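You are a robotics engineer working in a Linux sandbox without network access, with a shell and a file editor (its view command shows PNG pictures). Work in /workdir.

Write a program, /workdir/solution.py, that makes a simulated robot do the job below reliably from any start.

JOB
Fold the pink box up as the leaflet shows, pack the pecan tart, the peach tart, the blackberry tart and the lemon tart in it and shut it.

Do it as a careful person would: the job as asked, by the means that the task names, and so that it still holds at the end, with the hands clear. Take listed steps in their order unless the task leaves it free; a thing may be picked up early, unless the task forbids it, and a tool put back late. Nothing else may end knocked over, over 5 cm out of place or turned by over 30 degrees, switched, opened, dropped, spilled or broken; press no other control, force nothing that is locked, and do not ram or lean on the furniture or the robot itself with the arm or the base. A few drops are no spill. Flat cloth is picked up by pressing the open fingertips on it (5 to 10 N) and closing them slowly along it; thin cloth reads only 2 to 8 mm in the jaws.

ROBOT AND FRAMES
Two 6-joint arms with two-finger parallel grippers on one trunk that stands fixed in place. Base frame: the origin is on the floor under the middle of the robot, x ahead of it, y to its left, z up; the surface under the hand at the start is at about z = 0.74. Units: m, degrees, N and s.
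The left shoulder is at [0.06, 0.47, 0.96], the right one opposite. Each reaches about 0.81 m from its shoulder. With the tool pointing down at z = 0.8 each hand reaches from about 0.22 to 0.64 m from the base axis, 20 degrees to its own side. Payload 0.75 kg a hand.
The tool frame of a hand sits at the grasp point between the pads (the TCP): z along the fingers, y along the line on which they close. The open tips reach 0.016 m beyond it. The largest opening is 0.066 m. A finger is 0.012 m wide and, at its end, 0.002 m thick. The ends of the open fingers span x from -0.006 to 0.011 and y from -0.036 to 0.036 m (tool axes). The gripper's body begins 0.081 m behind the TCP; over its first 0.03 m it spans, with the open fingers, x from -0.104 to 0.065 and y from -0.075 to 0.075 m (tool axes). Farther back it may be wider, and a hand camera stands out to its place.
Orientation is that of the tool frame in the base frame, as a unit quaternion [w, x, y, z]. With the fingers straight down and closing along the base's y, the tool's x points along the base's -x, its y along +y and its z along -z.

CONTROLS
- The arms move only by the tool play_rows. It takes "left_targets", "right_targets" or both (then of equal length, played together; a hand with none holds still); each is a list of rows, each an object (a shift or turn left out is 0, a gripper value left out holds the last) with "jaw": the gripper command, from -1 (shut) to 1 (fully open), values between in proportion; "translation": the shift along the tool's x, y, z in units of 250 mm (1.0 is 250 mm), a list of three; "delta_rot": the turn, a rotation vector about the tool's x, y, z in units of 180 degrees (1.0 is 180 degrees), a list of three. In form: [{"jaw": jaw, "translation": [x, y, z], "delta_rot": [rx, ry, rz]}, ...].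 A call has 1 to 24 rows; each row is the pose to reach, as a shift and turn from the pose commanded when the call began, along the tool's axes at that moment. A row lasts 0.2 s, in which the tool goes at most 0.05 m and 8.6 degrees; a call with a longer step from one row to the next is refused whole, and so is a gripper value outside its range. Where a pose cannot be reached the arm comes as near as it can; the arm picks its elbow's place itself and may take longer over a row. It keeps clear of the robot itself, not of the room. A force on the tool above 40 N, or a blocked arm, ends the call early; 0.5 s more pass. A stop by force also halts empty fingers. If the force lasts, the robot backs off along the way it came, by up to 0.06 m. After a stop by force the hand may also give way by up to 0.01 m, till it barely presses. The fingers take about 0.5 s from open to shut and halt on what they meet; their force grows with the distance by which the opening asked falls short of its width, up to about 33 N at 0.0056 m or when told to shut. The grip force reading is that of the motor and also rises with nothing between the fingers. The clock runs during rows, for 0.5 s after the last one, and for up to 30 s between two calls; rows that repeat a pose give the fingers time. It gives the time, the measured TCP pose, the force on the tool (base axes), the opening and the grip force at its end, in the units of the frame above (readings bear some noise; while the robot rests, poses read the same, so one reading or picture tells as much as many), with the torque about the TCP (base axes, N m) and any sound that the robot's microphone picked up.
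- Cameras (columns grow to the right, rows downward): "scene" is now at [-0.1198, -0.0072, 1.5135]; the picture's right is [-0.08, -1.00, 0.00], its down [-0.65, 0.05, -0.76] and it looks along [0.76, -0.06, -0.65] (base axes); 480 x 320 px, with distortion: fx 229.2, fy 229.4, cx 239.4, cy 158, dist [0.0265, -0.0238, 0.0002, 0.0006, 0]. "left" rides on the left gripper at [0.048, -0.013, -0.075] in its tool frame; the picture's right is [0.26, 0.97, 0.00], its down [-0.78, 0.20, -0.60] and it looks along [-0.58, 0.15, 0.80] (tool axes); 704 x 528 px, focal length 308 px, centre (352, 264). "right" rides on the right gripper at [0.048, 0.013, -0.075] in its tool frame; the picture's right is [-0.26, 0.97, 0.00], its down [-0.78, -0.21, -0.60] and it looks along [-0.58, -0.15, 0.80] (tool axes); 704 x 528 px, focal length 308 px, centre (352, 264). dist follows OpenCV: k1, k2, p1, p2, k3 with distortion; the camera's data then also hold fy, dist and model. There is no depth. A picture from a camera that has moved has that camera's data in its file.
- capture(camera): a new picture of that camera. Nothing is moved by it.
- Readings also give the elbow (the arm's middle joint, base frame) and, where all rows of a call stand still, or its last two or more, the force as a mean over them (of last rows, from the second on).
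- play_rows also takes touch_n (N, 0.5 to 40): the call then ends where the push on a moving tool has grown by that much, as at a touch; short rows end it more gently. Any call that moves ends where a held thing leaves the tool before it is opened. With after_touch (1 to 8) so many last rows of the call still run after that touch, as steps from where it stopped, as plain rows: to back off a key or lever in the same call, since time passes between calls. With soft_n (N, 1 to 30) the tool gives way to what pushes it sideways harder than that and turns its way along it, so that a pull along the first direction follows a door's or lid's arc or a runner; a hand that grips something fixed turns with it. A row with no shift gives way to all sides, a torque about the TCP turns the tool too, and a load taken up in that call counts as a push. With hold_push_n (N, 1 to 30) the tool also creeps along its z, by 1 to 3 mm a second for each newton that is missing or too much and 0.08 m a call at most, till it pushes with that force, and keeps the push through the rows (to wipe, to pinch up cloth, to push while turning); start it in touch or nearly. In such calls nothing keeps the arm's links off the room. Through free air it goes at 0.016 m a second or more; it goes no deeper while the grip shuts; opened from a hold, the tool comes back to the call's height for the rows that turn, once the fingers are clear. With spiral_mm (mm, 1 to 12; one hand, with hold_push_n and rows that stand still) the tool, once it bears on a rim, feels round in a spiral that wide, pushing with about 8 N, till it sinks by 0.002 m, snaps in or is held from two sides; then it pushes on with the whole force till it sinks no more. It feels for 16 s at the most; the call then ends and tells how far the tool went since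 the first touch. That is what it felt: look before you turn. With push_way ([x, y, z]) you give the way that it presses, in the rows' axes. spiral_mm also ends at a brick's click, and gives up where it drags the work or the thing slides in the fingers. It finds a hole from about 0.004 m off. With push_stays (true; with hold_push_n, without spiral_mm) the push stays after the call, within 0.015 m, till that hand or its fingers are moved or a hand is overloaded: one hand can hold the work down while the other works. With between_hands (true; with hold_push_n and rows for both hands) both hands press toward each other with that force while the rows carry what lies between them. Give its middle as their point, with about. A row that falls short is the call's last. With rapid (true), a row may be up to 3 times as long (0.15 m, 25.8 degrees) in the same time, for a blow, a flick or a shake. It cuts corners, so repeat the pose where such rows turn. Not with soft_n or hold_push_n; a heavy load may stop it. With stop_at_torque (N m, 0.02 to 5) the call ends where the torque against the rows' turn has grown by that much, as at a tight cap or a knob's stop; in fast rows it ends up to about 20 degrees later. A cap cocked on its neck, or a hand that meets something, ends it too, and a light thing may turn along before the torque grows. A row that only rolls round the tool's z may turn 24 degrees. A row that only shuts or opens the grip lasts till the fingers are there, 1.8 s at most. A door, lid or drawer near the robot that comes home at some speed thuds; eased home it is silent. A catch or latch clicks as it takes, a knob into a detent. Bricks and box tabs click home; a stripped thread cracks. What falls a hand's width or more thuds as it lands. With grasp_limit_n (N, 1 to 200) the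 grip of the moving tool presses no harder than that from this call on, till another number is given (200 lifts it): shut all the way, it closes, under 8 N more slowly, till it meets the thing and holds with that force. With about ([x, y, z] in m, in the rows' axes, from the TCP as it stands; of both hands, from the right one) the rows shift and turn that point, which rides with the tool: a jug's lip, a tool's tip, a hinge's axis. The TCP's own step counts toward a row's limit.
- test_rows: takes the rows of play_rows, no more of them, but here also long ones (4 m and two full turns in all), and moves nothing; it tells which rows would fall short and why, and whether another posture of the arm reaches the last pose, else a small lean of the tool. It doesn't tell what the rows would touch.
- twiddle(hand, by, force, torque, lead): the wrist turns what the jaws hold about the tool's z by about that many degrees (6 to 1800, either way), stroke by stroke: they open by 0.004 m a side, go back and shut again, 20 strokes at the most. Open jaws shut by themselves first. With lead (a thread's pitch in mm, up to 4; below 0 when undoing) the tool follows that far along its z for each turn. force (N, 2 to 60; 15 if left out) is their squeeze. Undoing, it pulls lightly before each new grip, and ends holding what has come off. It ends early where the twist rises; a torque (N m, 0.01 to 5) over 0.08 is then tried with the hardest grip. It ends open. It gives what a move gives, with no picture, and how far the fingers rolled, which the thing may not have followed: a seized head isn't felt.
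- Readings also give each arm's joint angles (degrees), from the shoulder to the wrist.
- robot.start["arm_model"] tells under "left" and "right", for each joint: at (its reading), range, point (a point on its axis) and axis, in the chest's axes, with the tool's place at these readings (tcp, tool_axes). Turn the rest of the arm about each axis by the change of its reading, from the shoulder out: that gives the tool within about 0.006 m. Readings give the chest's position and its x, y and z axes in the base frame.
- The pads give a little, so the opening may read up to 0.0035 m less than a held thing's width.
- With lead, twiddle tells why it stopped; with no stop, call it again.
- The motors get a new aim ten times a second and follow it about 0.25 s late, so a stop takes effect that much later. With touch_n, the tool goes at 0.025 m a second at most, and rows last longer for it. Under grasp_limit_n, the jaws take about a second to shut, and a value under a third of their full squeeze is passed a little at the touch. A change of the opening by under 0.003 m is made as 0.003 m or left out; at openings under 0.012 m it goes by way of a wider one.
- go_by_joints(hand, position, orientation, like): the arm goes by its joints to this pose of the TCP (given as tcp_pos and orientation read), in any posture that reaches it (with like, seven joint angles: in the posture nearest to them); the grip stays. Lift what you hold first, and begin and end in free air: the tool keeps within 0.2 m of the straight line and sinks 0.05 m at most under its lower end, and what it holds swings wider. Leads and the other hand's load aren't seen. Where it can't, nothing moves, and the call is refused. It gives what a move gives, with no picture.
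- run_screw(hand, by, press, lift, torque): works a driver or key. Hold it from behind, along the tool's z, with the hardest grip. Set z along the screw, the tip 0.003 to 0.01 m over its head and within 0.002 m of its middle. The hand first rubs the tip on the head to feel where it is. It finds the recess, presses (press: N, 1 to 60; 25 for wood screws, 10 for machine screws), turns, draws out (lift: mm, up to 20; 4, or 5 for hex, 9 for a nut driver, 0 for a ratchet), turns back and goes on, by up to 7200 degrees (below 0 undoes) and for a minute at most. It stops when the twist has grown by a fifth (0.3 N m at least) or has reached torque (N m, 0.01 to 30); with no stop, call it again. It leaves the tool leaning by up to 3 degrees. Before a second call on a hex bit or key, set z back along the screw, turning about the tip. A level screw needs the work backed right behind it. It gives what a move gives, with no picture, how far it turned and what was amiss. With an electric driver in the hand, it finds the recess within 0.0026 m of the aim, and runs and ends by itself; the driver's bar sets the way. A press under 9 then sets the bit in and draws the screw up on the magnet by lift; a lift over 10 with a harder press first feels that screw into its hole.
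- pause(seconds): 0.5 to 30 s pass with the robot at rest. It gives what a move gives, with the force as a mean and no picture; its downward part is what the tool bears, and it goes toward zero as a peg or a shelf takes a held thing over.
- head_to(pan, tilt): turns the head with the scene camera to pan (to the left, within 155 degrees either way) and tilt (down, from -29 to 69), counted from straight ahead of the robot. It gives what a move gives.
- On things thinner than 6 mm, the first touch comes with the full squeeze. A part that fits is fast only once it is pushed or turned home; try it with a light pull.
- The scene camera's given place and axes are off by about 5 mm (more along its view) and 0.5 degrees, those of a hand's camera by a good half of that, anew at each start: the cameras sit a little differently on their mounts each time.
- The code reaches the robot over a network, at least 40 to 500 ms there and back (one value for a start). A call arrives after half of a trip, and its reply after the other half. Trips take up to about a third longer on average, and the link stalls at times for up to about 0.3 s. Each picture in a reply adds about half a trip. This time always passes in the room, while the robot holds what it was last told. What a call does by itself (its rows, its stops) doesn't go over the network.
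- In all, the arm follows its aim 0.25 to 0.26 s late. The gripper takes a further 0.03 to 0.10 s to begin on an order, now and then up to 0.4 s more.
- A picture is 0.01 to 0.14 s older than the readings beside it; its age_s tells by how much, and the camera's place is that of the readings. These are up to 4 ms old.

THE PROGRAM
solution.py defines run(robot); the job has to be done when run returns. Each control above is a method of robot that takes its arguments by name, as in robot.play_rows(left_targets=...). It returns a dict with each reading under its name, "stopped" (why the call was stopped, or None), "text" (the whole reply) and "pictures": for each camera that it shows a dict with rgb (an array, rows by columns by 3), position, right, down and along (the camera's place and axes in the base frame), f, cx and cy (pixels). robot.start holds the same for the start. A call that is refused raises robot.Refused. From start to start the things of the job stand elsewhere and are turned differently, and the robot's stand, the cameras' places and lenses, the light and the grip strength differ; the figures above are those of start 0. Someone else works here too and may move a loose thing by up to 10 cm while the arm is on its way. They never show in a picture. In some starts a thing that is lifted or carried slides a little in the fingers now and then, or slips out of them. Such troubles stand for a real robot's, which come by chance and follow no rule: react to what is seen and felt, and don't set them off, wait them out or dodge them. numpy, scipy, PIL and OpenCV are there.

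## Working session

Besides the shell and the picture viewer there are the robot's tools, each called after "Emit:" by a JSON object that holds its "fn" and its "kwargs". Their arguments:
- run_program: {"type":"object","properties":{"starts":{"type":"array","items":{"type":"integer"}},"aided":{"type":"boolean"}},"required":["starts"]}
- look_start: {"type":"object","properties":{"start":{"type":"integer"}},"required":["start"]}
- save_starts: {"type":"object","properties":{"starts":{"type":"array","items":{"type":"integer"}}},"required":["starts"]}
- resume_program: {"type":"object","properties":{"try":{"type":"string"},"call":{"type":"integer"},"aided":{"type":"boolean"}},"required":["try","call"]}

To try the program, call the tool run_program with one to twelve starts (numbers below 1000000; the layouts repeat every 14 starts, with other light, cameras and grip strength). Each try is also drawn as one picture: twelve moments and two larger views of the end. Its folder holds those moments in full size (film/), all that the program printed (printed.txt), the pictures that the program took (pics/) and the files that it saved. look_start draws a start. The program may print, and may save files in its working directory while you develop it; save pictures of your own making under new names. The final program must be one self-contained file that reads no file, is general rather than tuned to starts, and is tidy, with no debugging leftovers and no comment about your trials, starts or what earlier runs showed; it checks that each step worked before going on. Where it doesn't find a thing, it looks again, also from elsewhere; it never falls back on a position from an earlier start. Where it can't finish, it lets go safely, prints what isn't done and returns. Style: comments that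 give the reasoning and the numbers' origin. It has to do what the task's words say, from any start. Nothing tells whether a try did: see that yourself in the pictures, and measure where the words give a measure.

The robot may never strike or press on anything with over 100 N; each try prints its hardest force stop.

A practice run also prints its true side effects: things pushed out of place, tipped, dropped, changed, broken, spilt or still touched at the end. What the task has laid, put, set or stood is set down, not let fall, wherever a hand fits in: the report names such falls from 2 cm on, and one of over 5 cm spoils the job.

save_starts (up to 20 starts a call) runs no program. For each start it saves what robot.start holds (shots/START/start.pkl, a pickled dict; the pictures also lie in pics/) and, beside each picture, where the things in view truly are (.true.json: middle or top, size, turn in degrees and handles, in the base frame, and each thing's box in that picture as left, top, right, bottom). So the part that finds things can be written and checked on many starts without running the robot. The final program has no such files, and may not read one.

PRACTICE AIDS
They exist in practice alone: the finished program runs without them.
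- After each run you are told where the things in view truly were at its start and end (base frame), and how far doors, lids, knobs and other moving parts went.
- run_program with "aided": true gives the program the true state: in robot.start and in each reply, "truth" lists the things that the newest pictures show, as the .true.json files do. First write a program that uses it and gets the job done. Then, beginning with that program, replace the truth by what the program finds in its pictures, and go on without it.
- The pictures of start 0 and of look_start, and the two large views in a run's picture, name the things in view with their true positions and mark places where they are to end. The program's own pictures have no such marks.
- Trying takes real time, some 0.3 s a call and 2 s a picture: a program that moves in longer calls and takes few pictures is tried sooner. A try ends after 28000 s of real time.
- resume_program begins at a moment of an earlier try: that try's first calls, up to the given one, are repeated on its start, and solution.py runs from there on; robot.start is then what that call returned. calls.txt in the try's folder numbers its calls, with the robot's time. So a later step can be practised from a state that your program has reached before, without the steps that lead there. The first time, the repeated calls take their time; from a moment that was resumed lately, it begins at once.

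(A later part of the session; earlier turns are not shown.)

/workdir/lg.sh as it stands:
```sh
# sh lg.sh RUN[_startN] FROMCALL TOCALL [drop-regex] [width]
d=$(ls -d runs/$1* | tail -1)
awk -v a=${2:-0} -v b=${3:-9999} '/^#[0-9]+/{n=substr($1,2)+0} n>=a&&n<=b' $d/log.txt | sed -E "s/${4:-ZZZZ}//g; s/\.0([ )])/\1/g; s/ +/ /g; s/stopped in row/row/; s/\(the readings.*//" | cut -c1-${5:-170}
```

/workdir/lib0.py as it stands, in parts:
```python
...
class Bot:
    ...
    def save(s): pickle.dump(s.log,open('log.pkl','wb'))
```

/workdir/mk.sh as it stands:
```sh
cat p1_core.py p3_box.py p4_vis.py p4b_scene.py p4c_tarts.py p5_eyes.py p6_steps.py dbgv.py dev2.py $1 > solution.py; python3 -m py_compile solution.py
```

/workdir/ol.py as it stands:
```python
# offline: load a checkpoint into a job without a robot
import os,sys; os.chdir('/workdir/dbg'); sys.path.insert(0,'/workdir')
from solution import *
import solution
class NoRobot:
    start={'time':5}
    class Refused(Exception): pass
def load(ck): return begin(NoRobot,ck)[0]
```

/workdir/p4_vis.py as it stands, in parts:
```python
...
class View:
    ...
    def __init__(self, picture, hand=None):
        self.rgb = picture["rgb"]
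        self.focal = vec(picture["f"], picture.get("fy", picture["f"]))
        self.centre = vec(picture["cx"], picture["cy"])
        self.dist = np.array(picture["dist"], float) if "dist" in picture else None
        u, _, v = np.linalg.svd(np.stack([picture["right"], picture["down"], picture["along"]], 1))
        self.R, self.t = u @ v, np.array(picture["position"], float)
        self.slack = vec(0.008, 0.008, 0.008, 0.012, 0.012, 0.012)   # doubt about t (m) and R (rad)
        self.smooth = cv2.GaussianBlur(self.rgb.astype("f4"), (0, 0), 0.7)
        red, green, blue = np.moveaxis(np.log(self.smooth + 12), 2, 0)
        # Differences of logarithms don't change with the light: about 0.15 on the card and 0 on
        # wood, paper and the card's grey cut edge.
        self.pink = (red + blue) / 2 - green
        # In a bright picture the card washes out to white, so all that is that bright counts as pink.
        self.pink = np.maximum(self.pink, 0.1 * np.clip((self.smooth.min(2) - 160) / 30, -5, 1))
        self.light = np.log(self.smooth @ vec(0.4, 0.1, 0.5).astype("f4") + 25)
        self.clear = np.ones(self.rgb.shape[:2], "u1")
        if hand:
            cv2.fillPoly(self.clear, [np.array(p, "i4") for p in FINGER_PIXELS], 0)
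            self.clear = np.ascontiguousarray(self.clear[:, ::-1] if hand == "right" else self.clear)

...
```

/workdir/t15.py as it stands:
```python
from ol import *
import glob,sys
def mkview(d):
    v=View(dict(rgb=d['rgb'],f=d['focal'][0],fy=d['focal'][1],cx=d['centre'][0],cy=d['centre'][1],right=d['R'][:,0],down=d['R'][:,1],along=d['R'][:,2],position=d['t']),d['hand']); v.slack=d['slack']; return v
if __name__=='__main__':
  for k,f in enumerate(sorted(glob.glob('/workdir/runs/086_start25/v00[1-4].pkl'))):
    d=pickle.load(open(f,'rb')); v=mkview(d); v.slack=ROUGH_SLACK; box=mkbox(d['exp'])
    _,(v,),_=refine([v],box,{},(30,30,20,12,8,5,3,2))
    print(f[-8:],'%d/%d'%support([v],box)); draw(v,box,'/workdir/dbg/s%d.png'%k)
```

View /workdir/dbg/a.png

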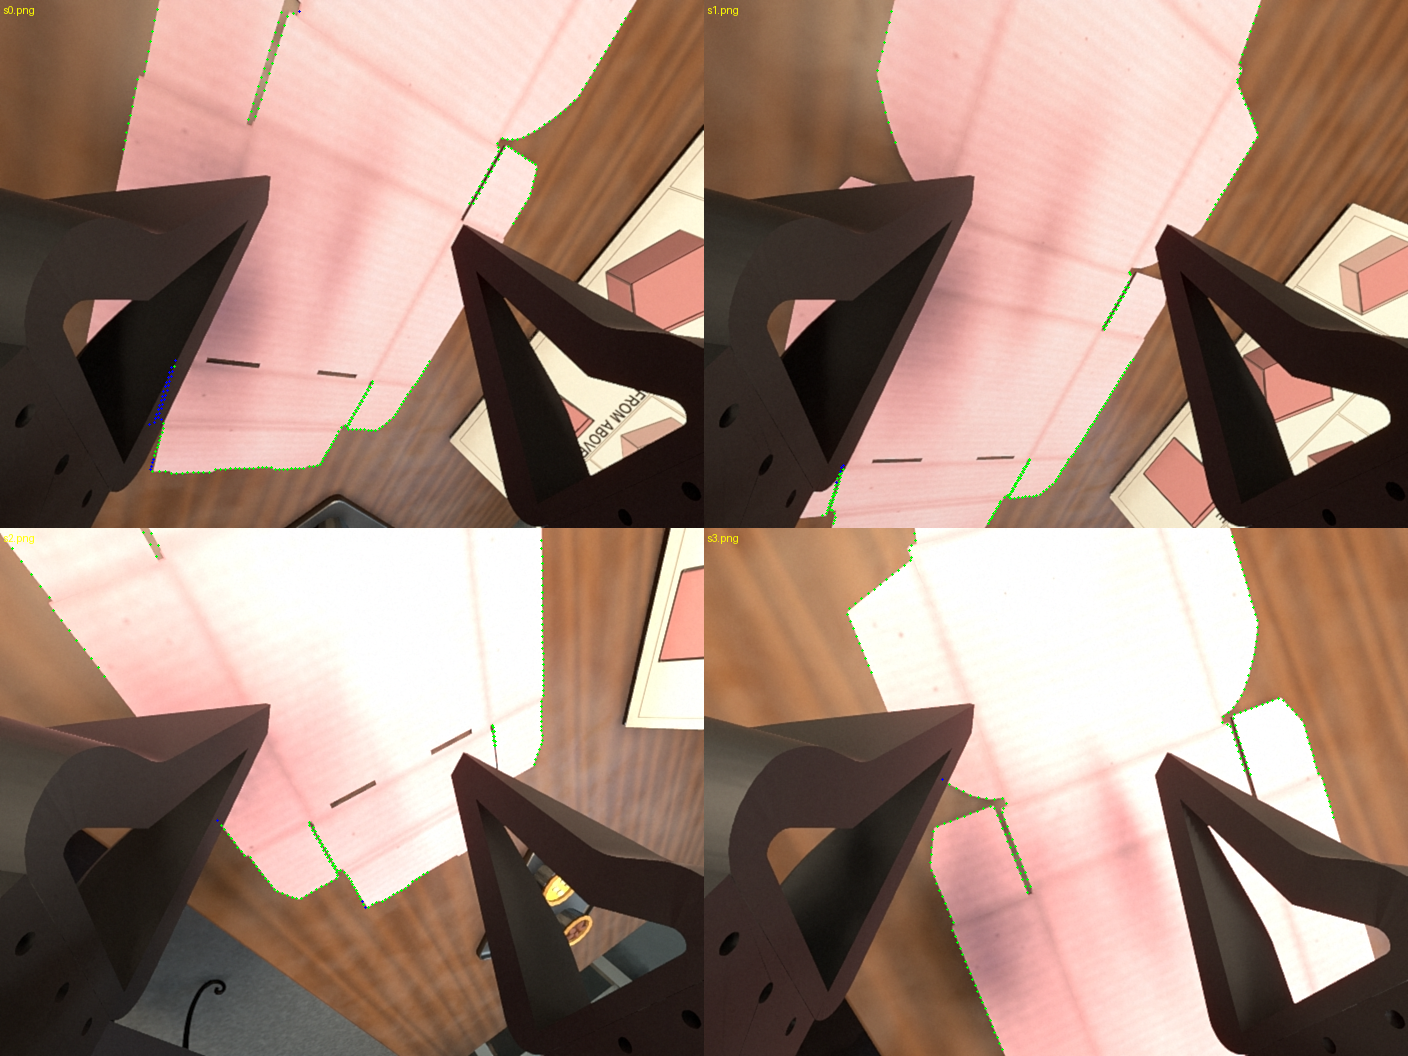

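```bash
cd /workdir && python3 - <<'E'
s=open('p4_vis.py').read()
s=s.replace('''        # In a bright picture the card washes out to white, so all that is that bright counts as pink.
        self.pink = np.maximum(self.pink, 0.1 * np.clip((self.smooth.min(2) - 160) / 30, -5, 1))
''','''        # Where red reaches the top of its range the card washes out to white, and still counts as pink.
        washed = np.minimum((self.smooth[..., 0] - 238) / 12, (self.smooth[..., 2] - 150) / 30)
        self.pink = np.maximum(self.pink, 0.1 * np.minimum(washed, 1))
''')
open('p4_vis.py','w').write(s)
E
sh mk.sh e1.py; python3 t15.py; cat e1.py
```

```text
v001.pkl 224/262
v002.pkl 181/203
v003.pkl 153/157
v004.pkl 183/186
def main(robot):
    j,done=begin(robot); work(j)
```

Emit:
{"fn": "run_program", "kwargs": {"starts": [25,23,29,31,40,35,44,50,55,61], "aided": true}}

```text
start 25: the program ran to its end; ended at 1266 s after 533 calls; force stops 0; side effects: none; picture: runs/087_start25/film.png
truly, at the start (base frame, m): pink box middle [0.437, 0.082, 0.741], turned -7.0 degrees; pecan tart middle [0.542, -0.351, 0.755], turned 49.0 degrees; pink box inside top [0.437, 0.083, 0.743], turned -7.0 degrees; peach tart middle [0.597, -0.289, 0.755], turned 86.0 degrees; blackberry tart middle [0.475, -0.292, 0.755], turned 123.0 degrees; lemon tart middle [0.529, -0.23, 0.755], turned 160.0 degrees; pink box left front ear middle [0.323, -0.013, 0.741], turned to -0.0 degrees (shut 90.0, open 0.0); pink box left side middle [0.335, 0.094, 0.741], turned to -0.0 degrees (shut 90.0, open 0.0); pink box front wall middle [0.424, -0.025, 0.741], turned to -0.0 degrees (shut 90.0, open 0.0); pink box wall top middle [0.421, -0.054, 0.741], turned to -0.0 degrees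 (shut 90.0, open 0.0); pink box inner wall middle [0.417, -0.082, 0.741], turned to 0.0 degrees (shut 90.0, open 0.0); pink box left back ear middle [0.348, 0.2, 0.741], turned to 0.0 degrees (shut 90.0, open 0.0); pink box right front ear middle [0.525, -0.037, 0.741], turned to -0.0 degrees (shut 90.0, open 0.0); pink box back wall middle [0.449, 0.188, 0.741], turned to -0.0 degrees (shut 90.0, open 0.0); pink box right side middle [0.538, 0.07, 0.741], turned to -0.0 degrees (shut 90.0, open 0.0); pink box right back ear middle [0.55, 0.176, 0.741], turned to 0.0 degrees (shut 90.0, open 0.0)
truly, at the end (base frame, m): pink box middle [0.42, -0.035, 0.741], turned 2.0 degrees; pecan tart middle [0.45, 0.001, 0.754], turned -116.0 degrees; blackberry tart middle [0.453, -0.064, 0.754], turned -131.0 degrees; lemon tart middle [0.388, -0.004, 0.754], turned -83.0 degrees; small baking sheet middle [0.536, -0.291, 0.744], turned 49.0 degrees; pink box wall top middle [0.423, -0.113, 0.793], turned to 81.1 degrees (shut 90.0, open 0.0); pink box front wall middle [0.423, -0.117, 0.767], turned to 89.5 degrees (shut 90.0, open 0.0); pink box inner wall middle [0.423, -0.11, 0.768], turned to 98.0 degrees (shut 90.0, open 0.0); pink box lid flap middle [0.423, -0.106, 0.765], turned to 87.2 degrees (shut 90.0, open 0.0)
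truly, parts that move: pink box left front ear turns from 90 (shut) to 0 (open) degrees: -0 at the start, -13.5 to 146.7 on the way, 89.6 at the end; pink box left side turns from 90 (shut) to 0 (open) degrees: -0 at the start, -0 to 141.1 on the way, 89.5 at the end; pink box front wall turns from 90 (shut) to 0 (open) degrees: -0 at the start, -0 to 90.9 on the way, 89.5 at the end; pink box wall top turns from 90 (shut) to 0 (open) degrees: -0 at the start, -0.1 to 97.2 on the way, 81.1 at the end; pink box inner wall turns from 90 (shut) to 0 (open) degrees: 0 at the start, 0 to 108.8 on the way, 98 at the end; pink box left back ear turns from 90 (shut) to 0 (open) degrees: 0 at the start, -13.5 to 151.6 on the way, 89.6 at the end; pink box right front ear turns from 90 (shut) to 0 (open) degrees: -0 at the start, -22.8 to 153.5 on the way, 89.6 at the end; pink box back wall turns from 90 (shut) to 0 (open) degrees: -0 at the start, -0.2 to 89.6 on the way, 89.6 at the end

start 23: the program ran to its end; ended at 1259 s after 564 calls; force stops 3, the hardest at 40 N; side effects: none; picture: runs/087_start23/film.png
truly, at the start (base frame, m): pink box middle [0.473, 0.034, 0.741], turned 7.0 degrees; pecan tart middle [0.4, -0.243, 0.755], turned -99.0 degrees; pink box inside top [0.473, 0.036, 0.743], turned 7.0 degrees; peach tart middle [0.388, -0.324, 0.755], turned -62.0 degrees; blackberry tart middle [0.489, -0.257, 0.755], turned -25.0 degrees; lemon tart middle [0.477, -0.338, 0.755], turned 12.0 degrees; small baking sheet middle [0.438, -0.291, 0.744], turned -99.0 degrees; pink box left side middle [0.372, 0.021, 0.741], turned to -0.0 degrees (shut 90.0, open 0.0); pink box left back ear middle [0.359, 0.127, 0.741], turned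 to 0.0 degrees (shut 90.0, open 0.0); pink box left front ear middle [0.385, -0.085, 0.741], turned to -0.0 degrees (shut 90.0, open 0.0); pink box inner wall middle [0.493, -0.129, 0.741], turned to 0.0 degrees (shut 90.0, open 0.0); pink box back wall middle [0.46, 0.141, 0.741], turned to -0.0 degrees (shut 90.0, open 0.0); pink box left lid wing middle [0.356, 0.234, 0.741], turned to 0.0 degrees (shut 90.0, open 0.0); pink box wall top middle [0.49, -0.101, 0.741], turned to -0.0 degrees (shut 90.0, open 0.0); pink box front wall middle [0.486, -0.072, 0.741], turned to -0.0 degrees (shut 90.0, open 0.0); pink box lid middle [0.447, 0.242, 0.741], turned to 0.0 degrees (shut 90.0, open 0.0)
truly, at the end (base frame, m): pink box middle [0.425, -0.041, 0.741], turned 1.0 degrees; pecan tart middle [0.393, -0.011, 0.754], turned 24.0 degrees; peach tart middle [0.455, -0.009, 0.754], turned 119.0 degrees; lemon tart middle [0.461, -0.073, 0.754], turned 133.0 degrees; small baking sheet middle [0.438, -0.291, 0.744], turned -99.0 degrees; pink box wall top middle [0.426, -0.119, 0.793], turned to 81.3 degrees (shut 90.0, open 0.0); pink box front wall middle [0.427, -0.123, 0.767], turned to 89.5 degrees (shut 90.0, open 0.0); pink box inner wall middle [0.426, -0.116, 0.768], turned to 97.8 degrees (shut 90.0, open 0.0); pink box lid flap middle [0.426, -0.112, 0.765], turned to 87.1 degrees (shut 90.0, open 0.0)
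truly, parts that move: pink box left side turns from 90 (shut) to 0 (open) degrees: -0 at the start, -0 to 141.4 on the way, 89.5 at the end; pink box left back ear turns from 90 (shut) to 0 (open) degrees: 0 at the start, -14 to 152.8 on the way, 89.6 at the end; pink box left front ear turns from 90 (shut) to 0 (open) degrees: -0 at the start, -14 to 152.8 on the way, 89.6 at the end; pink box inner wall turns from 90 (shut) to 0 (open) degrees: 0 at the start, 0 to 110.5 on the way, 97.8 at the end; pink box back wall turns from 90 (shut) to 0 (open) degrees: -0 at the start, -0.2 to 89.4 on the way, 89.4 at the end; pink box left lid wing turns from 90 (shut) to 0 (open) degrees: 0 at the start, 0 to 158.5 on the way, 89.8 at the end; pink box wall top turns from 90 (shut) to 0 (open) degrees: -0 at the start, -0.1 to 98.7 on the way, 81.3 at the end; pink box front wall turns from 90 (shut) to 0 (open) degrees: -0 at the start, -0 to 90.6 on the way, 89.5 at the end

start 29: the program ran to its end; ended at 1126 s after 537 calls; force stops 1, the hardest at 40 N; side effects: none; picture: runs/087_start29/film.png
truly, at the start (base frame, m): pink box middle [0.434, 0.19, 0.741], turned -159.0 degrees; pecan tart middle [0.645, -0.215, 0.755], turned -143.0 degrees; pink box inside top [0.435, 0.189, 0.743], turned -159.0 degrees; peach tart middle [0.58, -0.264, 0.755], turned -106.0 degrees; blackberry tart middle [0.699, -0.287, 0.755], turned -69.0 degrees; lemon tart middle [0.634, -0.336, 0.755], turned -32.0 degrees; pink box right back ear middle [0.378, 0.054, 0.741], turned to 0.0 degrees (shut 90.0, open 0.0); pink box right side middle [0.339, 0.153, 0.741], turned to -0.0 degrees (shut 90.0, open 0.0); pink box back wall middle [0.473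, 0.091, 0.741], turned to -0.0 degrees (shut 90.0, open 0.0); pink box right lid wing middle [0.426, -0.041, 0.741], turned to 0.0 degrees (shut 90.0, open 0.0); pink box right front ear middle [0.3, 0.253, 0.741], turned to -0.0 degrees (shut 90.0, open 0.0); pink box lid middle [0.511, -0.004, 0.741], turned to 0.0 degrees (shut 90.0, open 0.0); pink box front wall middle [0.395, 0.29, 0.741], turned to -0.0 degrees (shut 90.0, open 0.0); pink box wall top middle [0.384, 0.317, 0.741], turned to -0.0 degrees (shut 90.0, open 0.0); pink box left back ear middle [0.568, 0.128, 0.741], turned to 0.0 degrees (shut 90.0, open 0.0); pink box left side middle [0.529, 0.228, 0.741], turned to -0.0 degrees (shut 90.0, open 0.0)
truly, at the end (base frame, m): pink box middle [0.425, -0.035, 0.741], turned 1.0 degrees; pecan tart middle [0.454, 0.0, 0.754], turned -128.0 degrees; peach tart middle [0.396, -0.005, 0.754], turned 72.0 degrees; blackberry tart middle [0.456, -0.063, 0.754], turned -130.0 degrees; pink box wall top middle [0.427, -0.114, 0.793], turned to 81.3 degrees (shut 90.0, open 0.0); pink box front wall middle [0.427, -0.117, 0.767], turned to 89.5 degrees (shut 90.0, open 0.0); pink box inner wall middle [0.427, -0.11, 0.768], turned to 97.8 degrees (shut 90.0, open 0.0); pink box lid flap middle [0.427, -0.107, 0.766], turned to 87.8 degrees (shut 90.0, open 0.0); small baking sheet middle [0.639, -0.275, 0.744], turned -143.0 degrees
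truly, parts that move: pink box right back ear turns from 90 (shut) to 0 (open) degrees: 0 at the start, -27.9 to 145.8 on the way, 89.6 at the end; pink box right side turns from 90 (shut) to 0 (open) degrees: -0 at the start, -0 to 146.9 on the way, 89.5 at the end; pink box back wall turns from 90 (shut) to 0 (open) degrees: -0 at the start, -0.3 to 90.1 on the way, 89.8 at the end; pink box right lid wing turns from 90 (shut) to 0 (open) degrees: 0 at the start, 0 to 160 on the way, 89.8 at the end; pink box right front ear turns from 90 (shut) to 0 (open) degrees: -0 at the start, -27.9 to 163.9 on the way, 89.6 at the end; pink box lid turns from 90 (shut) to 0 (open) degrees: 0 at the start, -1.5 to 92.4 on the way, 92.4 at the end; pink box front wall turns from 90 (shut) to 0 (open) degrees: -0 at the start, -0 to 90.7 on the way, 89.5 at the end; pink box wall top turns from 90 (shut) to 0 (open) degrees: -0 at the start, -0.1 to 98.5 on the way, 81.3 at the end

start 31: the program ran to its end; ended at 1057 s after 483 calls; force stops 0; side effects: none; picture: runs/087_start31/film.png
truly, at the start (base frame, m): pink box middle [0.469, 0.258, 0.741], turned 24.0 degrees; pecan tart middle [0.511, -0.235, 0.755], turned -88.0 degrees; pink box inside top [0.468, 0.26, 0.743], turned 24.0 degrees; peach tart middle [0.514, -0.317, 0.755], turned -51.0 degrees; blackberry tart middle [0.601, -0.231, 0.755], turned -14.0 degrees; lemon tart middle [0.604, -0.313, 0.755], turned 23.0 degrees; pink box left front ear middle [0.419, 0.119, 0.741], turned to -0.0 degrees (shut 90.0, open 0.0); small baking sheet middle [0.558, -0.274, 0.744], turned -88.0 degrees; pink box left side middle [0.375, 0.217, 0.741], turned to -0.0 degrees (shut 90.0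, open 0.0); pink box front wall middle [0.512, 0.16, 0.741], turned to -0.0 degrees (shut 90.0, open 0.0); pink box wall top middle [0.524, 0.134, 0.741], turned to -0.0 degrees (shut 90.0, open 0.0); pink box inner wall middle [0.535, 0.108, 0.741], turned to 0.0 degrees (shut 90.0, open 0.0); pink box left back ear middle [0.333, 0.315, 0.741], turned to 0.0 degrees (shut 90.0, open 0.0); pink box back wall middle [0.426, 0.356, 0.741], turned to -0.0 degrees (shut 90.0, open 0.0); pink box right front ear middle [0.606, 0.201, 0.741], turned to -0.0 degrees (shut 90.0, open 0.0); pink box right side middle [0.563, 0.299, 0.741], turned to -0.0 degrees (shut 90.0, open 0.0)
truly, at the end (base frame, m): pink box middle [0.422, -0.041, 0.741], turned 0.0 degrees; pecan tart middle [0.39, -0.01, 0.754], turned 29.0 degrees; peach tart middle [0.453, -0.01, 0.754], turned -32.0 degrees; blackberry tart middle [0.451, -0.069, 0.754], turned -89.0 degrees; small baking sheet middle [0.558, -0.274, 0.744], turned -88.0 degrees; pink box wall top middle [0.422, -0.119, 0.793], turned to 79.8 degrees (shut 90.0, open 0.0); pink box front wall middle [0.422, -0.123, 0.767], turned to 89.5 degrees (shut 90.0, open 0.0); pink box inner wall middle [0.422, -0.116, 0.768], turned to 99.3 degrees (shut 90.0, open 0.0); pink box lid flap middle [0.422, -0.112, 0.767], turned to 87.1 degrees (shut 90.0, open 0.0)
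truly, parts that move: pink box left front ear turns from 90 (shut) to 0 (open) degrees: -0 at the start, -12 to 153 on the way, 89.6 at the end; pink box left side turns from 90 (shut) to 0 (open) degrees: -0 at the start, -0 to 140.4 on the way, 89.5 at the end; pink box front wall turns from 90 (shut) to 0 (open) degrees: -0 at the start, -0 to 90.7 on the way, 89.5 at the end; pink box wall top turns from 90 (shut) to 0 (open) degrees: -0 at the start, -0 to 97.5 on the way, 79.8 at the end; pink box inner wall turns from 90 (shut) to 0 (open) degrees: 0 at the start, 0 to 108.1 on the way, 99.3 at the end; pink box left back ear turns from 90 (shut) to 0 (open) degrees: 0 at the start, -12 to 149.2 on the way, 89.5 at the end; pink box back wall turns from 90 (shut) to 0 (open) degrees: -0 at the start, -0.9 to 90.1 on the way, 89 at the end; pink box right front ear turns from 90 (shut) to 0 (open) degrees: -0 at the start, -14.9 to 169.3 on the way, 89.6 at the end

start 40: the program ran to its end; ended at 1089 s after 499 calls; force stops 0; side effects: none; picture: runs/087_start40/film.png
truly, at the start (base frame, m): pink box middle [0.474, 0.147, 0.741], turned 179.0 degrees; pecan tart middle [0.546, -0.256, 0.755], turned -116.0 degrees; pink box inside top [0.474, 0.146, 0.743], turned 179.0 degrees; peach tart middle [0.511, -0.33, 0.755], turned -79.0 degrees; blackberry tart middle [0.628, -0.295, 0.755], turned -42.0 degrees; lemon tart middle [0.592, -0.369, 0.755], turned -5.0 degrees; pink box right back ear middle [0.37, 0.042, 0.741], turned to 0.0 degrees (shut 90.0, open 0.0); pink box right side middle [0.371, 0.149, 0.741], turned to -0.0 degrees (shut 90.0, open 0.0); pink box right lid wing middle [0.378, -0.063, 0.741],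 turned to 0.0 degrees (shut 90.0, open 0.0); pink box lid flap middle [0.468, -0.159, 0.741], turned to 0.0 degrees (shut 90.0, open 0.0); pink box back wall middle [0.472, 0.04, 0.741], turned to -0.0 degrees (shut 90.0, open 0.0); small baking sheet middle [0.569, -0.313, 0.744], turned -116.0 degrees; pink box lid middle [0.47, -0.062, 0.741], turned to 0.0 degrees (shut 90.0, open 0.0); pink box right front ear middle [0.373, 0.257, 0.741], turned to -0.0 degrees (shut 90.0, open 0.0); pink box front wall middle [0.475, 0.255, 0.741], turned to -0.0 degrees (shut 90.0, open 0.0); pink box left back ear middle [0.574, 0.039, 0.741], turned to 0.0 degrees (shut 90.0, open 0.0)
truly, at the end (base frame, m): pink box middle [0.421, -0.035, 0.741], turned 1.0 degrees; pecan tart middle [0.448, -0.005, 0.754], turned -101.0 degrees; peach tart middle [0.391, -0.005, 0.754], turned 56.0 degrees; blackberry tart middle [0.451, -0.065, 0.754], turned 55.0 degrees; small baking sheet middle [0.569, -0.313, 0.744], turned -116.0 degrees; pink box wall top middle [0.422, -0.114, 0.793], turned to 79.7 degrees (shut 90.0, open 0.0); pink box front wall middle [0.422, -0.117, 0.767], turned to 89.5 degrees (shut 90.0, open 0.0); pink box inner wall middle [0.422, -0.11, 0.769], turned to 99.4 degrees (shut 90.0, open 0.0); pink box lid flap middle [0.422, -0.106, 0.771], turned to 87.1 degrees (shut 90.0, open 0.0)
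truly, parts that move: pink box right back ear turns from 90 (shut) to 0 (open) degrees: 0 at the start, -28.5 to 150.7 on the way, 89.4 at the end; pink box right side turns from 90 (shut) to 0 (open) degrees: -0 at the start, -0 to 147.2 on the way, 89.5 at the end; pink box right lid wing turns from 90 (shut) to 0 (open) degrees: 0 at the start, 0 to 159.1 on the way, 89.2 at the end; pink box lid flap turns from 90 (shut) to 0 (open) degrees: 0 at the start, 0 to 122.3 on the way, 87.1 at the end; pink box back wall turns from 90 (shut) to 0 (open) degrees: -0 at the start, -0.5 to 89.9 on the way, 87.5 at the end; pink box lid turns from 90 (shut) to 0 (open) degrees: 0 at the start, -1.5 to 92.6 on the way, 92.6 at the end; pink box right front ear turns from 90 (shut) to 0 (open) degrees: -0 at the start, -28.6 to 157.1 on the way, 89.6 at the end; pink box front wall turns from 90 (shut) to 0 (open) degrees: -0 at the start, -0 to 90.5 on the way, 89.5 at the end

start 35: the program ran to its end; ended at 1226 s after 528 calls; force stops 0; side effects: none; picture: runs/087_start35/film.png
truly, at the start (base frame, m): pink box middle [0.421, 0.044, 0.741], turned 46.0 degrees; pecan tart middle [0.345, -0.341, 0.755], turned -8.0 degrees; pink box inside top [0.42, 0.046, 0.743], turned 46.0 degrees; peach tart middle [0.426, -0.352, 0.755], turned 29.0 degrees; blackberry tart middle [0.357, -0.252, 0.755], turned 66.0 degrees; lemon tart middle [0.438, -0.263, 0.755], turned 103.0 degrees; small baking sheet middle [0.392, -0.302, 0.744], turned -8.0 degrees; pink box left back ear middle [0.273, 0.045, 0.741], turned to 0.0 degrees (shut 90.0, open 0.0); pink box left side middle [0.35, -0.029, 0.741], turned to 0.0 degrees (shut 90.0, open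 0.0); pink box left front ear middle [0.428, -0.104, 0.741], turned to -0.0 degrees (shut 90.0, open 0.0); pink box back wall middle [0.344, 0.119, 0.741], turned to -0.0 degrees (shut 90.0, open 0.0); pink box left lid wing middle [0.204, 0.125, 0.741], turned to 0.0 degrees (shut 90.0, open 0.0); pink box lid middle [0.27, 0.189, 0.741], turned to -0.0 degrees (shut 90.0, open 0.0); pink box front wall middle [0.498, -0.03, 0.741], turned to -0.0 degrees (shut 90.0, open 0.0); pink box right back ear middle [0.415, 0.192, 0.741], turned to 0.0 degrees (shut 90.0, open 0.0); pink box inner wall middle [0.54, -0.07, 0.741], turned to 0.0 degrees (shut 90.0, open 0.0)
truly, at the end (base frame, m): pink box middle [0.419, -0.039, 0.741], turned 2.0 degrees; pecan tart middle [0.387, -0.009, 0.754], turned -67.0 degrees; peach tart middle [0.447, -0.008, 0.754], turned 43.0 degrees; blackberry tart middle [0.452, -0.065, 0.754], turned 171.0 degrees; lemon tart middle [0.387, -0.07, 0.754], turned 120.0 degrees; small baking sheet middle [0.392, -0.302, 0.744], turned -8.0 degrees; pink box wall top middle [0.422, -0.118, 0.793], turned to 80.9 degrees (shut 90.0, open 0.0); pink box front wall middle [0.422, -0.121, 0.767], turned to 89.5 degrees (shut 90.0, open 0.0); pink box inner wall middle [0.422, -0.114, 0.768], turned to 98.2 degrees (shut 90.0, open 0.0); pink box lid flap middle [0.421, -0.111, 0.765], turned to 88.1 degrees (shut 90.0, open 0.0)
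truly, parts that move: pink box left back ear turns from 90 (shut) to 0 (open) degrees: 0 at the start, -11 to 148.2 on the way, 89.8 at the end; pink box left side turns from 90 (shut) to 0 (open) degrees: 0 at the start, 0 to 139.9 on the way, 89.5 at the end; pink box left front ear turns from 90 (shut) to 0 (open) degrees: -0 at the start, -11.1 to 149.9 on the way, 89.6 at the end; pink box back wall turns from 90 (shut) to 0 (open) degrees: -0 at the start, -0.2 to 90.3 on the way, 90.3 at the end; pink box left lid wing turns from 90 (shut) to 0 (open) degrees: 0 at the start, 0 to 159.8 on the way, 89.9 at the end; pink box lid turns from 90 (shut) to 0 (open) degrees: -0 at the start, -1.5 to 92.1 on the way, 92.1 at the end; pink box front wall turns from 90 (shut) to 0 (open) degrees: -0 at the start, -0 to 91 on the way, 89.5 at the end; pink box right back ear turns from 90 (shut) to 0 (open) degrees: 0 at the start, -24.2 to 151.4 on the way, 84.2 at the end

start 44: the program ran to its end; ended at 1202 s after 544 calls; force stops 0; side effects: none; picture: runs/087_start44/film.png
truly, at the start (base frame, m): pink box middle [0.366, 0.053, 0.741], turned -15.0 degrees; pecan tart middle [0.362, -0.354, 0.755], turned -2.0 degrees; pink box inside top [0.366, 0.055, 0.743], turned -15.0 degrees; peach tart middle [0.444, -0.356, 0.755], turned 35.0 degrees; blackberry tart middle [0.365, -0.264, 0.755], turned 72.0 degrees; lemon tart middle [0.447, -0.266, 0.755], turned 109.0 degrees; pink box left front ear middle [0.239, -0.024, 0.741], turned to -0.0 degrees (shut 90.0, open 0.0); pink box front wall middle [0.338, -0.05, 0.741], turned to -0.0 degrees (shut 90.0, open 0.0); pink box wall top middle [0.33, -0.078, 0.741], turned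 to -0.0 degrees (shut 90.0, open 0.0); pink box inner wall middle [0.323, -0.106, 0.741], turned to 0.0 degrees (shut 90.0, open 0.0); pink box left side middle [0.267, 0.08, 0.741], turned to -0.0 degrees (shut 90.0, open 0.0); pink box right front ear middle [0.436, -0.077, 0.741], turned to -0.0 degrees (shut 90.0, open 0.0); pink box right side middle [0.464, 0.026, 0.741], turned to -0.0 degrees (shut 90.0, open 0.0); pink box left back ear middle [0.295, 0.183, 0.741], turned to 0.0 degrees (shut 90.0, open 0.0); pink box back wall middle [0.394, 0.157, 0.741], turned to -0.0 degrees (shut 90.0, open 0.0); small baking sheet middle [0.405, -0.31, 0.744], turned -2.0 degrees
truly, at the end (base frame, m): pink box middle [0.416, -0.045, 0.741], turned 0.0 degrees; pecan tart middle [0.385, -0.012, 0.754], turned -45.0 degrees; peach tart middle [0.445, -0.013, 0.754], turned -130.0 degrees; blackberry tart middle [0.445, -0.074, 0.754], turned 177.0 degrees; small baking sheet middle [0.405, -0.31, 0.744], turned -2.0 degrees; pink box wall top middle [0.417, -0.124, 0.793], turned to 80.7 degrees (shut 90.0, open 0.0); pink box front wall middle [0.417, -0.127, 0.767], turned to 89.5 degrees (shut 90.0, open 0.0); pink box inner wall middle [0.417, -0.12, 0.768], turned to 98.3 degrees (shut 90.0, open 0.0); pink box lid flap middle [0.417, -0.115, 0.771], turned to 86.9 degrees (shut 90.0, open 0.0)
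truly, parts that move: pink box left front ear turns from 90 (shut) to 0 (open) degrees: -0 at the start, -14.3 to 145.2 on the way, 89.6 at the end; pink box front wall turns from 90 (shut) to 0 (open) degrees: -0 at the start, -0 to 90.6 on the way, 89.5 at the end; pink box wall top turns from 90 (shut) to 0 (open) degrees: -0 at the start, -0.1 to 97.8 on the way, 80.7 at the end; pink box inner wall turns from 90 (shut) to 0 (open) degrees: 0 at the start, -0.1 to 112 on the way, 98.3 at the end; pink box left side turns from 90 (shut) to 0 (open) degrees: -0 at the start, -0 to 141.5 on the way, 89.5 at the end; pink box right front ear turns from 90 (shut) to 0 (open) degrees: -0 at the start, -19.6 to 151.9 on the way, 89.6 at the end; pink box right side turns from 90 (shut) to 0 (open) degrees: -0 at the start, -0 to 145.4 on the way, 89.5 at the end; pink box left back ear turns from 90 (shut) to 0 (open) degrees: 0 at the start, -14.3 to 147.4 on the way, 82.6 at the end

start 50: the program ran to its end; ended at 1167 s after 506 calls; force stops 0; side effects: none; picture: runs/087_start50/film.png
truly, at the start (base frame, m): pink box middle [0.445, 0.049, 0.741], turned 1.0 degrees; pecan tart middle [0.453, -0.267, 0.755], turned -179.0 degrees; pink box inside top [0.445, 0.051, 0.743], turned 1.0 degrees; peach tart middle [0.371, -0.269, 0.755], turned -142.0 degrees; blackberry tart middle [0.455, -0.357, 0.755], turned -105.0 degrees; lemon tart middle [0.373, -0.359, 0.755], turned -68.0 degrees; small baking sheet middle [0.413, -0.313, 0.744], turned -179.0 degrees; pink box left side middle [0.343, 0.048, 0.741], turned to -0.0 degrees (shut 90.0, open 0.0); pink box left front ear middle [0.344, -0.059, 0.741], turned to -0.0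 degrees (shut 90.0, open 0.0); pink box left back ear middle [0.342, 0.155, 0.741], turned to 0.0 degrees (shut 90.0, open 0.0); pink box front wall middle [0.446, -0.058, 0.741], turned to -0.0 degrees (shut 90.0, open 0.0); pink box wall top middle [0.446, -0.087, 0.741], turned to -0.0 degrees (shut 90.0, open 0.0); pink box inner wall middle [0.446, -0.115, 0.741], turned to 0.0 degrees (shut 90.0, open 0.0); pink box back wall middle [0.444, 0.157, 0.741], turned to -0.0 degrees (shut 90.0, open 0.0); pink box right side middle [0.547, 0.05, 0.741], turned to -0.0 degrees (shut 90.0, open 0.0); pink box left lid wing middle [0.351, 0.261, 0.741], turned to 0.0 degrees (shut 90.0, open 0.0)
truly, at the end (base frame, m): pink box middle [0.424, -0.04, 0.741], turned 1.0 degrees; pecan tart middle [0.452, -0.009, 0.754], turned 0.0 degrees; pink box inside top [0.424, -0.039, 0.743], turned 1.0 degrees; peach tart middle [0.391, -0.011, 0.754], turned -20.0 degrees; blackberry tart middle [0.454, -0.071, 0.754], turned 16.0 degrees; small baking sheet middle [0.413, -0.313, 0.744], turned -179.0 degrees; pink box wall top middle [0.425, -0.119, 0.793], turned to 80.0 degrees (shut 90.0, open 0.0); pink box front wall middle [0.425, -0.122, 0.767], turned to 89.5 degrees (shut 90.0, open 0.0); pink box inner wall middle [0.425, -0.115, 0.768], turned to 99.0 degrees (shut 90.0, open 0.0); pink box lid flap middle [0.425, -0.112, 0.765], turned to 87.9 degrees (shut 90.0, open 0.0)
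truly, parts that move: pink box left side turns from 90 (shut) to 0 (open) degrees: -0 at the start, -0 to 142.1 on the way, 89.5 at the end; pink box left front ear turns from 90 (shut) to 0 (open) degrees: -0 at the start, -16.2 to 149.3 on the way, 89.6 at the end; pink box left back ear turns from 90 (shut) to 0 (open) degrees: 0 at the start, -16.1 to 150.9 on the way, 84 at the end; pink box front wall turns from 90 (shut) to 0 (open) degrees: -0 at the start, -0 to 90.5 on the way, 89.5 at the end; pink box wall top turns from 90 (shut) to 0 (open) degrees: -0 at the start, -0.1 to 97.5 on the way, 80 at the end; pink box inner wall turns from 90 (shut) to 0 (open) degrees: 0 at the start, 0 to 109.3 on the way, 99 at the end; pink box back wall turns from 90 (shut) to 0 (open) degrees: -0 at the start, -0.5 to 90.1 on the way, 90.1 at the end; pink box right side turns from 90 (shut) to 0 (open) degrees: -0 at the start, -0 to 143.4 on the way, 89.5 at the end

start 55: the program ran to its end; ended at 1177 s after 562 calls; force stops 0; side effects: none; picture: runs/087_start55/film.png
truly, at the start (base frame, m): pink box middle [0.35, 0.053, 0.741], turned 4.0 degrees; pecan tart middle [0.443, -0.221, 0.755], turned -139.0 degrees; pink box inside top [0.349, 0.055, 0.743], turned 4.0 degrees; peach tart middle [0.381, -0.275, 0.755], turned -102.0 degrees; blackberry tart middle [0.502, -0.289, 0.755], turned -65.0 degrees; lemon tart middle [0.44, -0.343, 0.755], turned -28.0 degrees; pink box left side middle [0.248, 0.046, 0.741], turned to -0.0 degrees (shut 90.0, open 0.0); pink box front wall middle [0.357, -0.054, 0.741], turned to -0.0 degrees (shut 90.0, open 0.0); pink box right side middle [0.452, 0.06, 0.741], turned to -0.0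 degrees (shut 90.0, open 0.0); pink box back wall middle [0.342, 0.16, 0.741], turned to -0.0 degrees (shut 90.0, open 0.0); pink box wall top middle [0.359, -0.083, 0.741], turned to -0.0 degrees (shut 90.0, open 0.0); pink box left front ear middle [0.256, -0.061, 0.741], turned to -0.0 degrees (shut 90.0, open 0.0); pink box right front ear middle [0.459, -0.047, 0.741], turned to -0.0 degrees (shut 90.0, open 0.0); pink box left back ear middle [0.24, 0.152, 0.741], turned to 0.0 degrees (shut 90.0, open 0.0); pink box inner wall middle [0.361, -0.111, 0.741], turned to 0.0 degrees (shut 90.0, open 0.0); pink box right back ear middle [0.444, 0.167, 0.741], turned to 0.0 degrees (shut 90.0, open 0.0)
truly, at the end (base frame, m): pink box middle [0.415, -0.034, 0.741], turned 0.0 degrees; peach tart middle [0.444, -0.004, 0.754], turned -87.0 degrees; blackberry tart middle [0.382, 0.002, 0.754], turned 57.0 degrees; lemon tart middle [0.449, -0.065, 0.754], turned -88.0 degrees; small baking sheet middle [0.441, -0.282, 0.744], turned -139.0 degrees; pink box wall top middle [0.416, -0.113, 0.793], turned to 81.5 degrees (shut 90.0, open 0.0); pink box front wall middle [0.416, -0.116, 0.767], turned to 89.5 degrees (shut 90.0, open 0.0); pink box inner wall middle [0.416, -0.109, 0.768], turned to 97.6 degrees (shut 90.0, open 0.0); pink box lid flap middle [0.416, -0.105, 0.772], turned to 87.2 degrees (shut 90.0, open 0.0)
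truly, parts that move: pink box left side turns from 90 (shut) to 0 (open) degrees: -0 at the start, -0 to 142.2 on the way, 89.5 at the end; pink box front wall turns from 90 (shut) to 0 (open) degrees: -0 at the start, -0 to 90.6 on the way, 89.5 at the end; pink box right side turns from 90 (shut) to 0 (open) degrees: -0 at the start, -0 to 143.7 on the way, 89.5 at the end; pink box back wall turns from 90 (shut) to 0 (open) degrees: -0 at the start, -0.4 to 90 on the way, 87.5 at the end; pink box wall top turns from 90 (shut) to 0 (open) degrees: -0 at the start, -0.1 to 98.7 on the way, 81.5 at the end; pink box left front ear turns from 90 (shut) to 0 (open) degrees: -0 at the start, -16.3 to 149.1 on the way, 89.6 at the end; pink box right front ear turns from 90 (shut) to 0 (open) degrees: -0 at the start, -20.5 to 154.1 on the way, 89.6 at the end; pink box left back ear turns from 90 (shut) to 0 (open) degrees: 0 at the start, -16.3 to 146.3 on the way, 89.4 at the end

start 61: the program ran to its end; ended at 1111 s after 512 calls; force stops 0; side effects: none; picture: runs/087_start61/film.png
truly, at the start (base frame, m): pink box middle [0.477, 0.072, 0.741], turned -9.0 degrees; pecan tart middle [0.458, -0.381, 0.755], turned 41.0 degrees; pink box inside top [0.478, 0.074, 0.743], turned -9.0 degrees; peach tart middle [0.52, -0.328, 0.755], turned 78.0 degrees; blackberry tart middle [0.399, -0.313, 0.755], turned 115.0 degrees; lemon tart middle [0.461, -0.26, 0.755], turned 152.0 degrees; small baking sheet middle [0.459, -0.32, 0.744], turned 41.0 degrees; pink box left front ear middle [0.36, -0.018, 0.741], turned to -0.0 degrees (shut 90.0, open 0.0); pink box left side middle [0.376, 0.088, 0.741], turned to -0.0 degrees (shut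 90.0, open 0.0); pink box front wall middle [0.461, -0.034, 0.741], turned to -0.0 degrees (shut 90.0, open 0.0); pink box wall top middle [0.456, -0.062, 0.741], turned to -0.0 degrees (shut 90.0, open 0.0); pink box left back ear middle [0.393, 0.194, 0.741], turned to 0.0 degrees (shut 90.0, open 0.0); pink box inner wall middle [0.452, -0.09, 0.741], turned to 0.0 degrees (shut 90.0, open 0.0); pink box back wall middle [0.494, 0.178, 0.741], turned to -0.0 degrees (shut 90.0, open 0.0); pink box right front ear middle [0.561, -0.05, 0.741], turned to -0.0 degrees (shut 90.0, open 0.0); pink box right side middle [0.578, 0.056, 0.741], turned to -0.0 degrees (shut 90.0, open 0.0)
truly, at the end (base frame, m): pink box middle [0.419, -0.039, 0.741], turned 1.0 degrees; pecan tart middle [0.388, -0.008, 0.754], turned -179.0 degrees; pink box inside top [0.419, -0.037, 0.743], turned 1.0 degrees; peach tart middle [0.449, -0.007, 0.754], turned -88.0 degrees; blackberry tart middle [0.448, -0.068, 0.754], turned -140.0 degrees; small baking sheet middle [0.459, -0.32, 0.744], turned 41.0 degrees; pink box wall top middle [0.421, -0.117, 0.793], turned to 81.0 degrees (shut 90.0, open 0.0); pink box front wall middle [0.421, -0.121, 0.767], turned to 89.5 degrees (shut 90.0, open 0.0); pink box inner wall middle [0.421, -0.113, 0.768], turned to 98.1 degrees (shut 90.0, open 0.0); pink box lid flap middle [0.421, -0.109, 0.766], turned to 87.0 degrees (shut 90.0, open 0.0)
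truly, parts that move: pink box left front ear turns from 90 (shut) to 0 (open) degrees: -0 at the start, -27.9 to 148.7 on the way, 89.6 at the end; pink box left side turns from 90 (shut) to 0 (open) degrees: -0 at the start, -0 to 147 on the way, 89.5 at the end; pink box front wall turns from 90 (shut) to 0 (open) degrees: -0 at the start, -0 to 90.6 on the way, 89.5 at the end; pink box wall top turns from 90 (shut) to 0 (open) degrees: -0 at the start, -0.1 to 98.6 on the way, 81 at the end; pink box left back ear turns from 90 (shut) to 0 (open) degrees: 0 at the start, -27.9 to 146.6 on the way, 81.2 at the end; pink box inner wall turns from 90 (shut) to 0 (open) degrees: 0 at the start, -0.1 to 112.2 on the way, 98.1 at the end; pink box back wall turns from 90 (shut) to 0 (open) degrees: -0 at the start, -0.2 to 89.5 on the way, 88.9 at the end; pink box right front ear turns from 90 (shut) to 0 (open) degrees: -0 at the start, -22.1 to 160.3 on the way, 89.6 at the end
```

```bash
cd /workdir; for d in runs/087_*; do echo "== $d"; grep -E "TROUBLE|GAVE|Error|File|END|MOVED" $d/log.txt | cut -c1-250; grep -E "STOP" $d/log.txt | grep -v "left the tool" | cut -c1-100; done
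```

```text
== runs/087_start23
#564 END  (425.0 -41.0 1.0) FE-=90 FW=90 WT=81 IW=98 FL=87
   STOP 108 stopped in row 2 (left hand): the force on the tool passed its limit at 40 N (the readin
   STOP 119 stopped in row 2 (left hand): the force on the tool passed its limit at 40 N (the readin
   STOP 146 stopped in row 2 (left hand): the force on the tool passed its limit at 40 N (the readin
== runs/087_start25
#533 END  (420.0 -35.0 2.0) FW=90 WT=81 IW=98 FL=87
== runs/087_start29
#537 END  (425.0 -35.0 1.0) FW=90 WT=81 IW=98 FL=88
   STOP 89 stopped in row 3 (left hand): the force on the tool passed its limit at 40 N (the reading
== runs/087_start31
#483 END  (422.0 -41.0 0.0) FW=90 WT=80 IW=99 FL=87
== runs/087_start35
MOVED #83 raise the sides : the box keeps moving away @ raise_sides prise straddle drag approach
#528 END  (419.0 -39.0 2.0) FE-=90 FW=90 WT=81 IW=98 FL=88
== runs/087_start40
#499 END  (421.0 -35.0 1.0) FW=90 WT=80 IW=99 FL=87
== runs/087_start44
MOVED #65 raise the sides : the box keeps moving away @ raise_sides prise straddle drag approach
#544 END  (416.0 -45.0 0.0) FW=90 WT=81 IW=98 FL=87
== runs/087_start50
#506 END  (424.0 -40.0 1.0) FW=90 WT=80 IW=99 FL=88
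== runs/087_start55
#562 END  (415.0 -34.0 0.0) FW=90 WT=82 IW=98 FL=87
== runs/087_start61
#512 END  (419.0 -39.0 1.0) FW=90 WT=81 IW=98 FL=87
```

```bash
cd /workdir && D='sd [0-9. ]+'; sh lg.sh 087_start35 76 88 "$D" 200 | head -12; echo; sh lg.sh 087_start44 58 70 "$D" 200 | head; ls runs/087_start35/film
```

```text
#78 pinch L e[-9.9 1.4 -1.4] F[ 1 -2 19] w41.3 (393 184 50) S+=60
#79 t10 L e[-8.4 1.7 -2.6] F[ 2 1 12] w21.1 (394 184 50) S+=93
LOOK17 (395.5 176.3 49.1) sup 165/180 | true (391 178 50) 
MOVED #83 raise the sides : the box keeps moving away @ raise_sides prise straddle drag approach
LOOK18 (396.7 175.6 49.1) sup 170/192 | true (391 178 50) 
LOOK19 (405.8 205.4 49.4) sup 168/186 | true (401 207 50) 
LOOK20 (405.8 204.3 49.3) S-=1 sup 120/123 | true (401 207 50) 

#58 t10 L e[-2.9 1.5 -0.8] F[10 -4 13] w57.5 (390 187 -10) S+=36
#59 t21 L e[-2.1 2.4 -1.2] F[ 8 -5 15] w51.7 (385 187 -9) S+=48
#60 t31 L e[-0.5 2.7 -0.3] F[ 8 -4 14] w47.9 (383 187 -9) S+=59
#61 t42 L e[-0.5 3.3 -0.4] F[ 5 0 22] w44.5 (378 188 -9) S+=65
LOOK14 (377.4 191.8 -8.8) sup 64/64 | true (377 188 -9) 
MOVED #65 raise the sides : the box keeps moving away @ raise_sides prise straddle drag approach
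LOOK15 (375.9 192.6 -9.1) sup 57/62 | true (377 188 -9) 
LOOK16 (423.3 205.6 -9.6) sup 61/65 | true (425 201 -9) 
LOOK17 (425.4 204.8 -8.9) S-=1 sup 117/123 | true (425 201 -9) 
00_0s.png
01_36s.png
02_85s.png
03_152s.png
04_220s.png
05_306s.png
06_436s.png
07_598s.png
08_784s.png
09_973s.png
10_1142s.png
11_1226s.png
```

View /workdir/runs/087_start40/film.png

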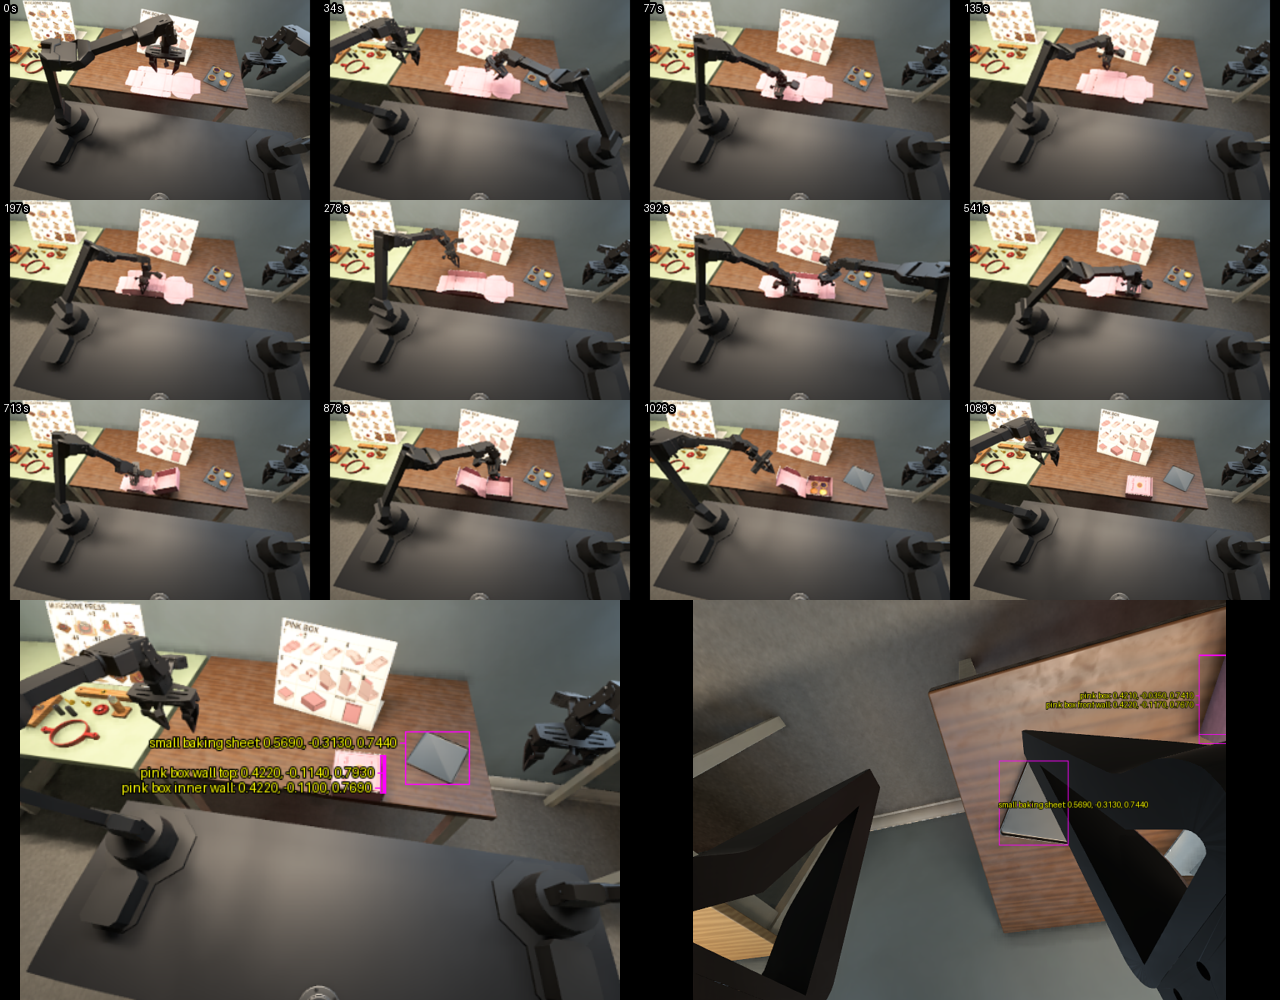

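```bash
cd /workdir && python3 - <<'E'
import glob,pickle
from PIL import Image, ImageDraw
ims=[]
for d in sorted(glob.glob('runs/087_*')):
    f=sorted(glob.glob(d+'/v*.pkl'))[-1]; v=pickle.load(open(f,'rb')); im=Image.fromarray(v['rgb']).crop((120,0,620,330)).rotate(180); a=v['truth']['angle']
    ImageDraw.Draw(im).text((4,4),'%s BW%.0f L%.0f FL%.0f'%(d[9:],a['back wall'],a['lid'],a['flap']),fill=(255,255,0)); ims.append(im)
W=Image.new('RGB',(500*3,330*4))
for k,im in enumerate(ims): W.paste(im,(k%3*500,k//3*330))
W.save('dbg/a.png')
E
```

```text
(no output)
```

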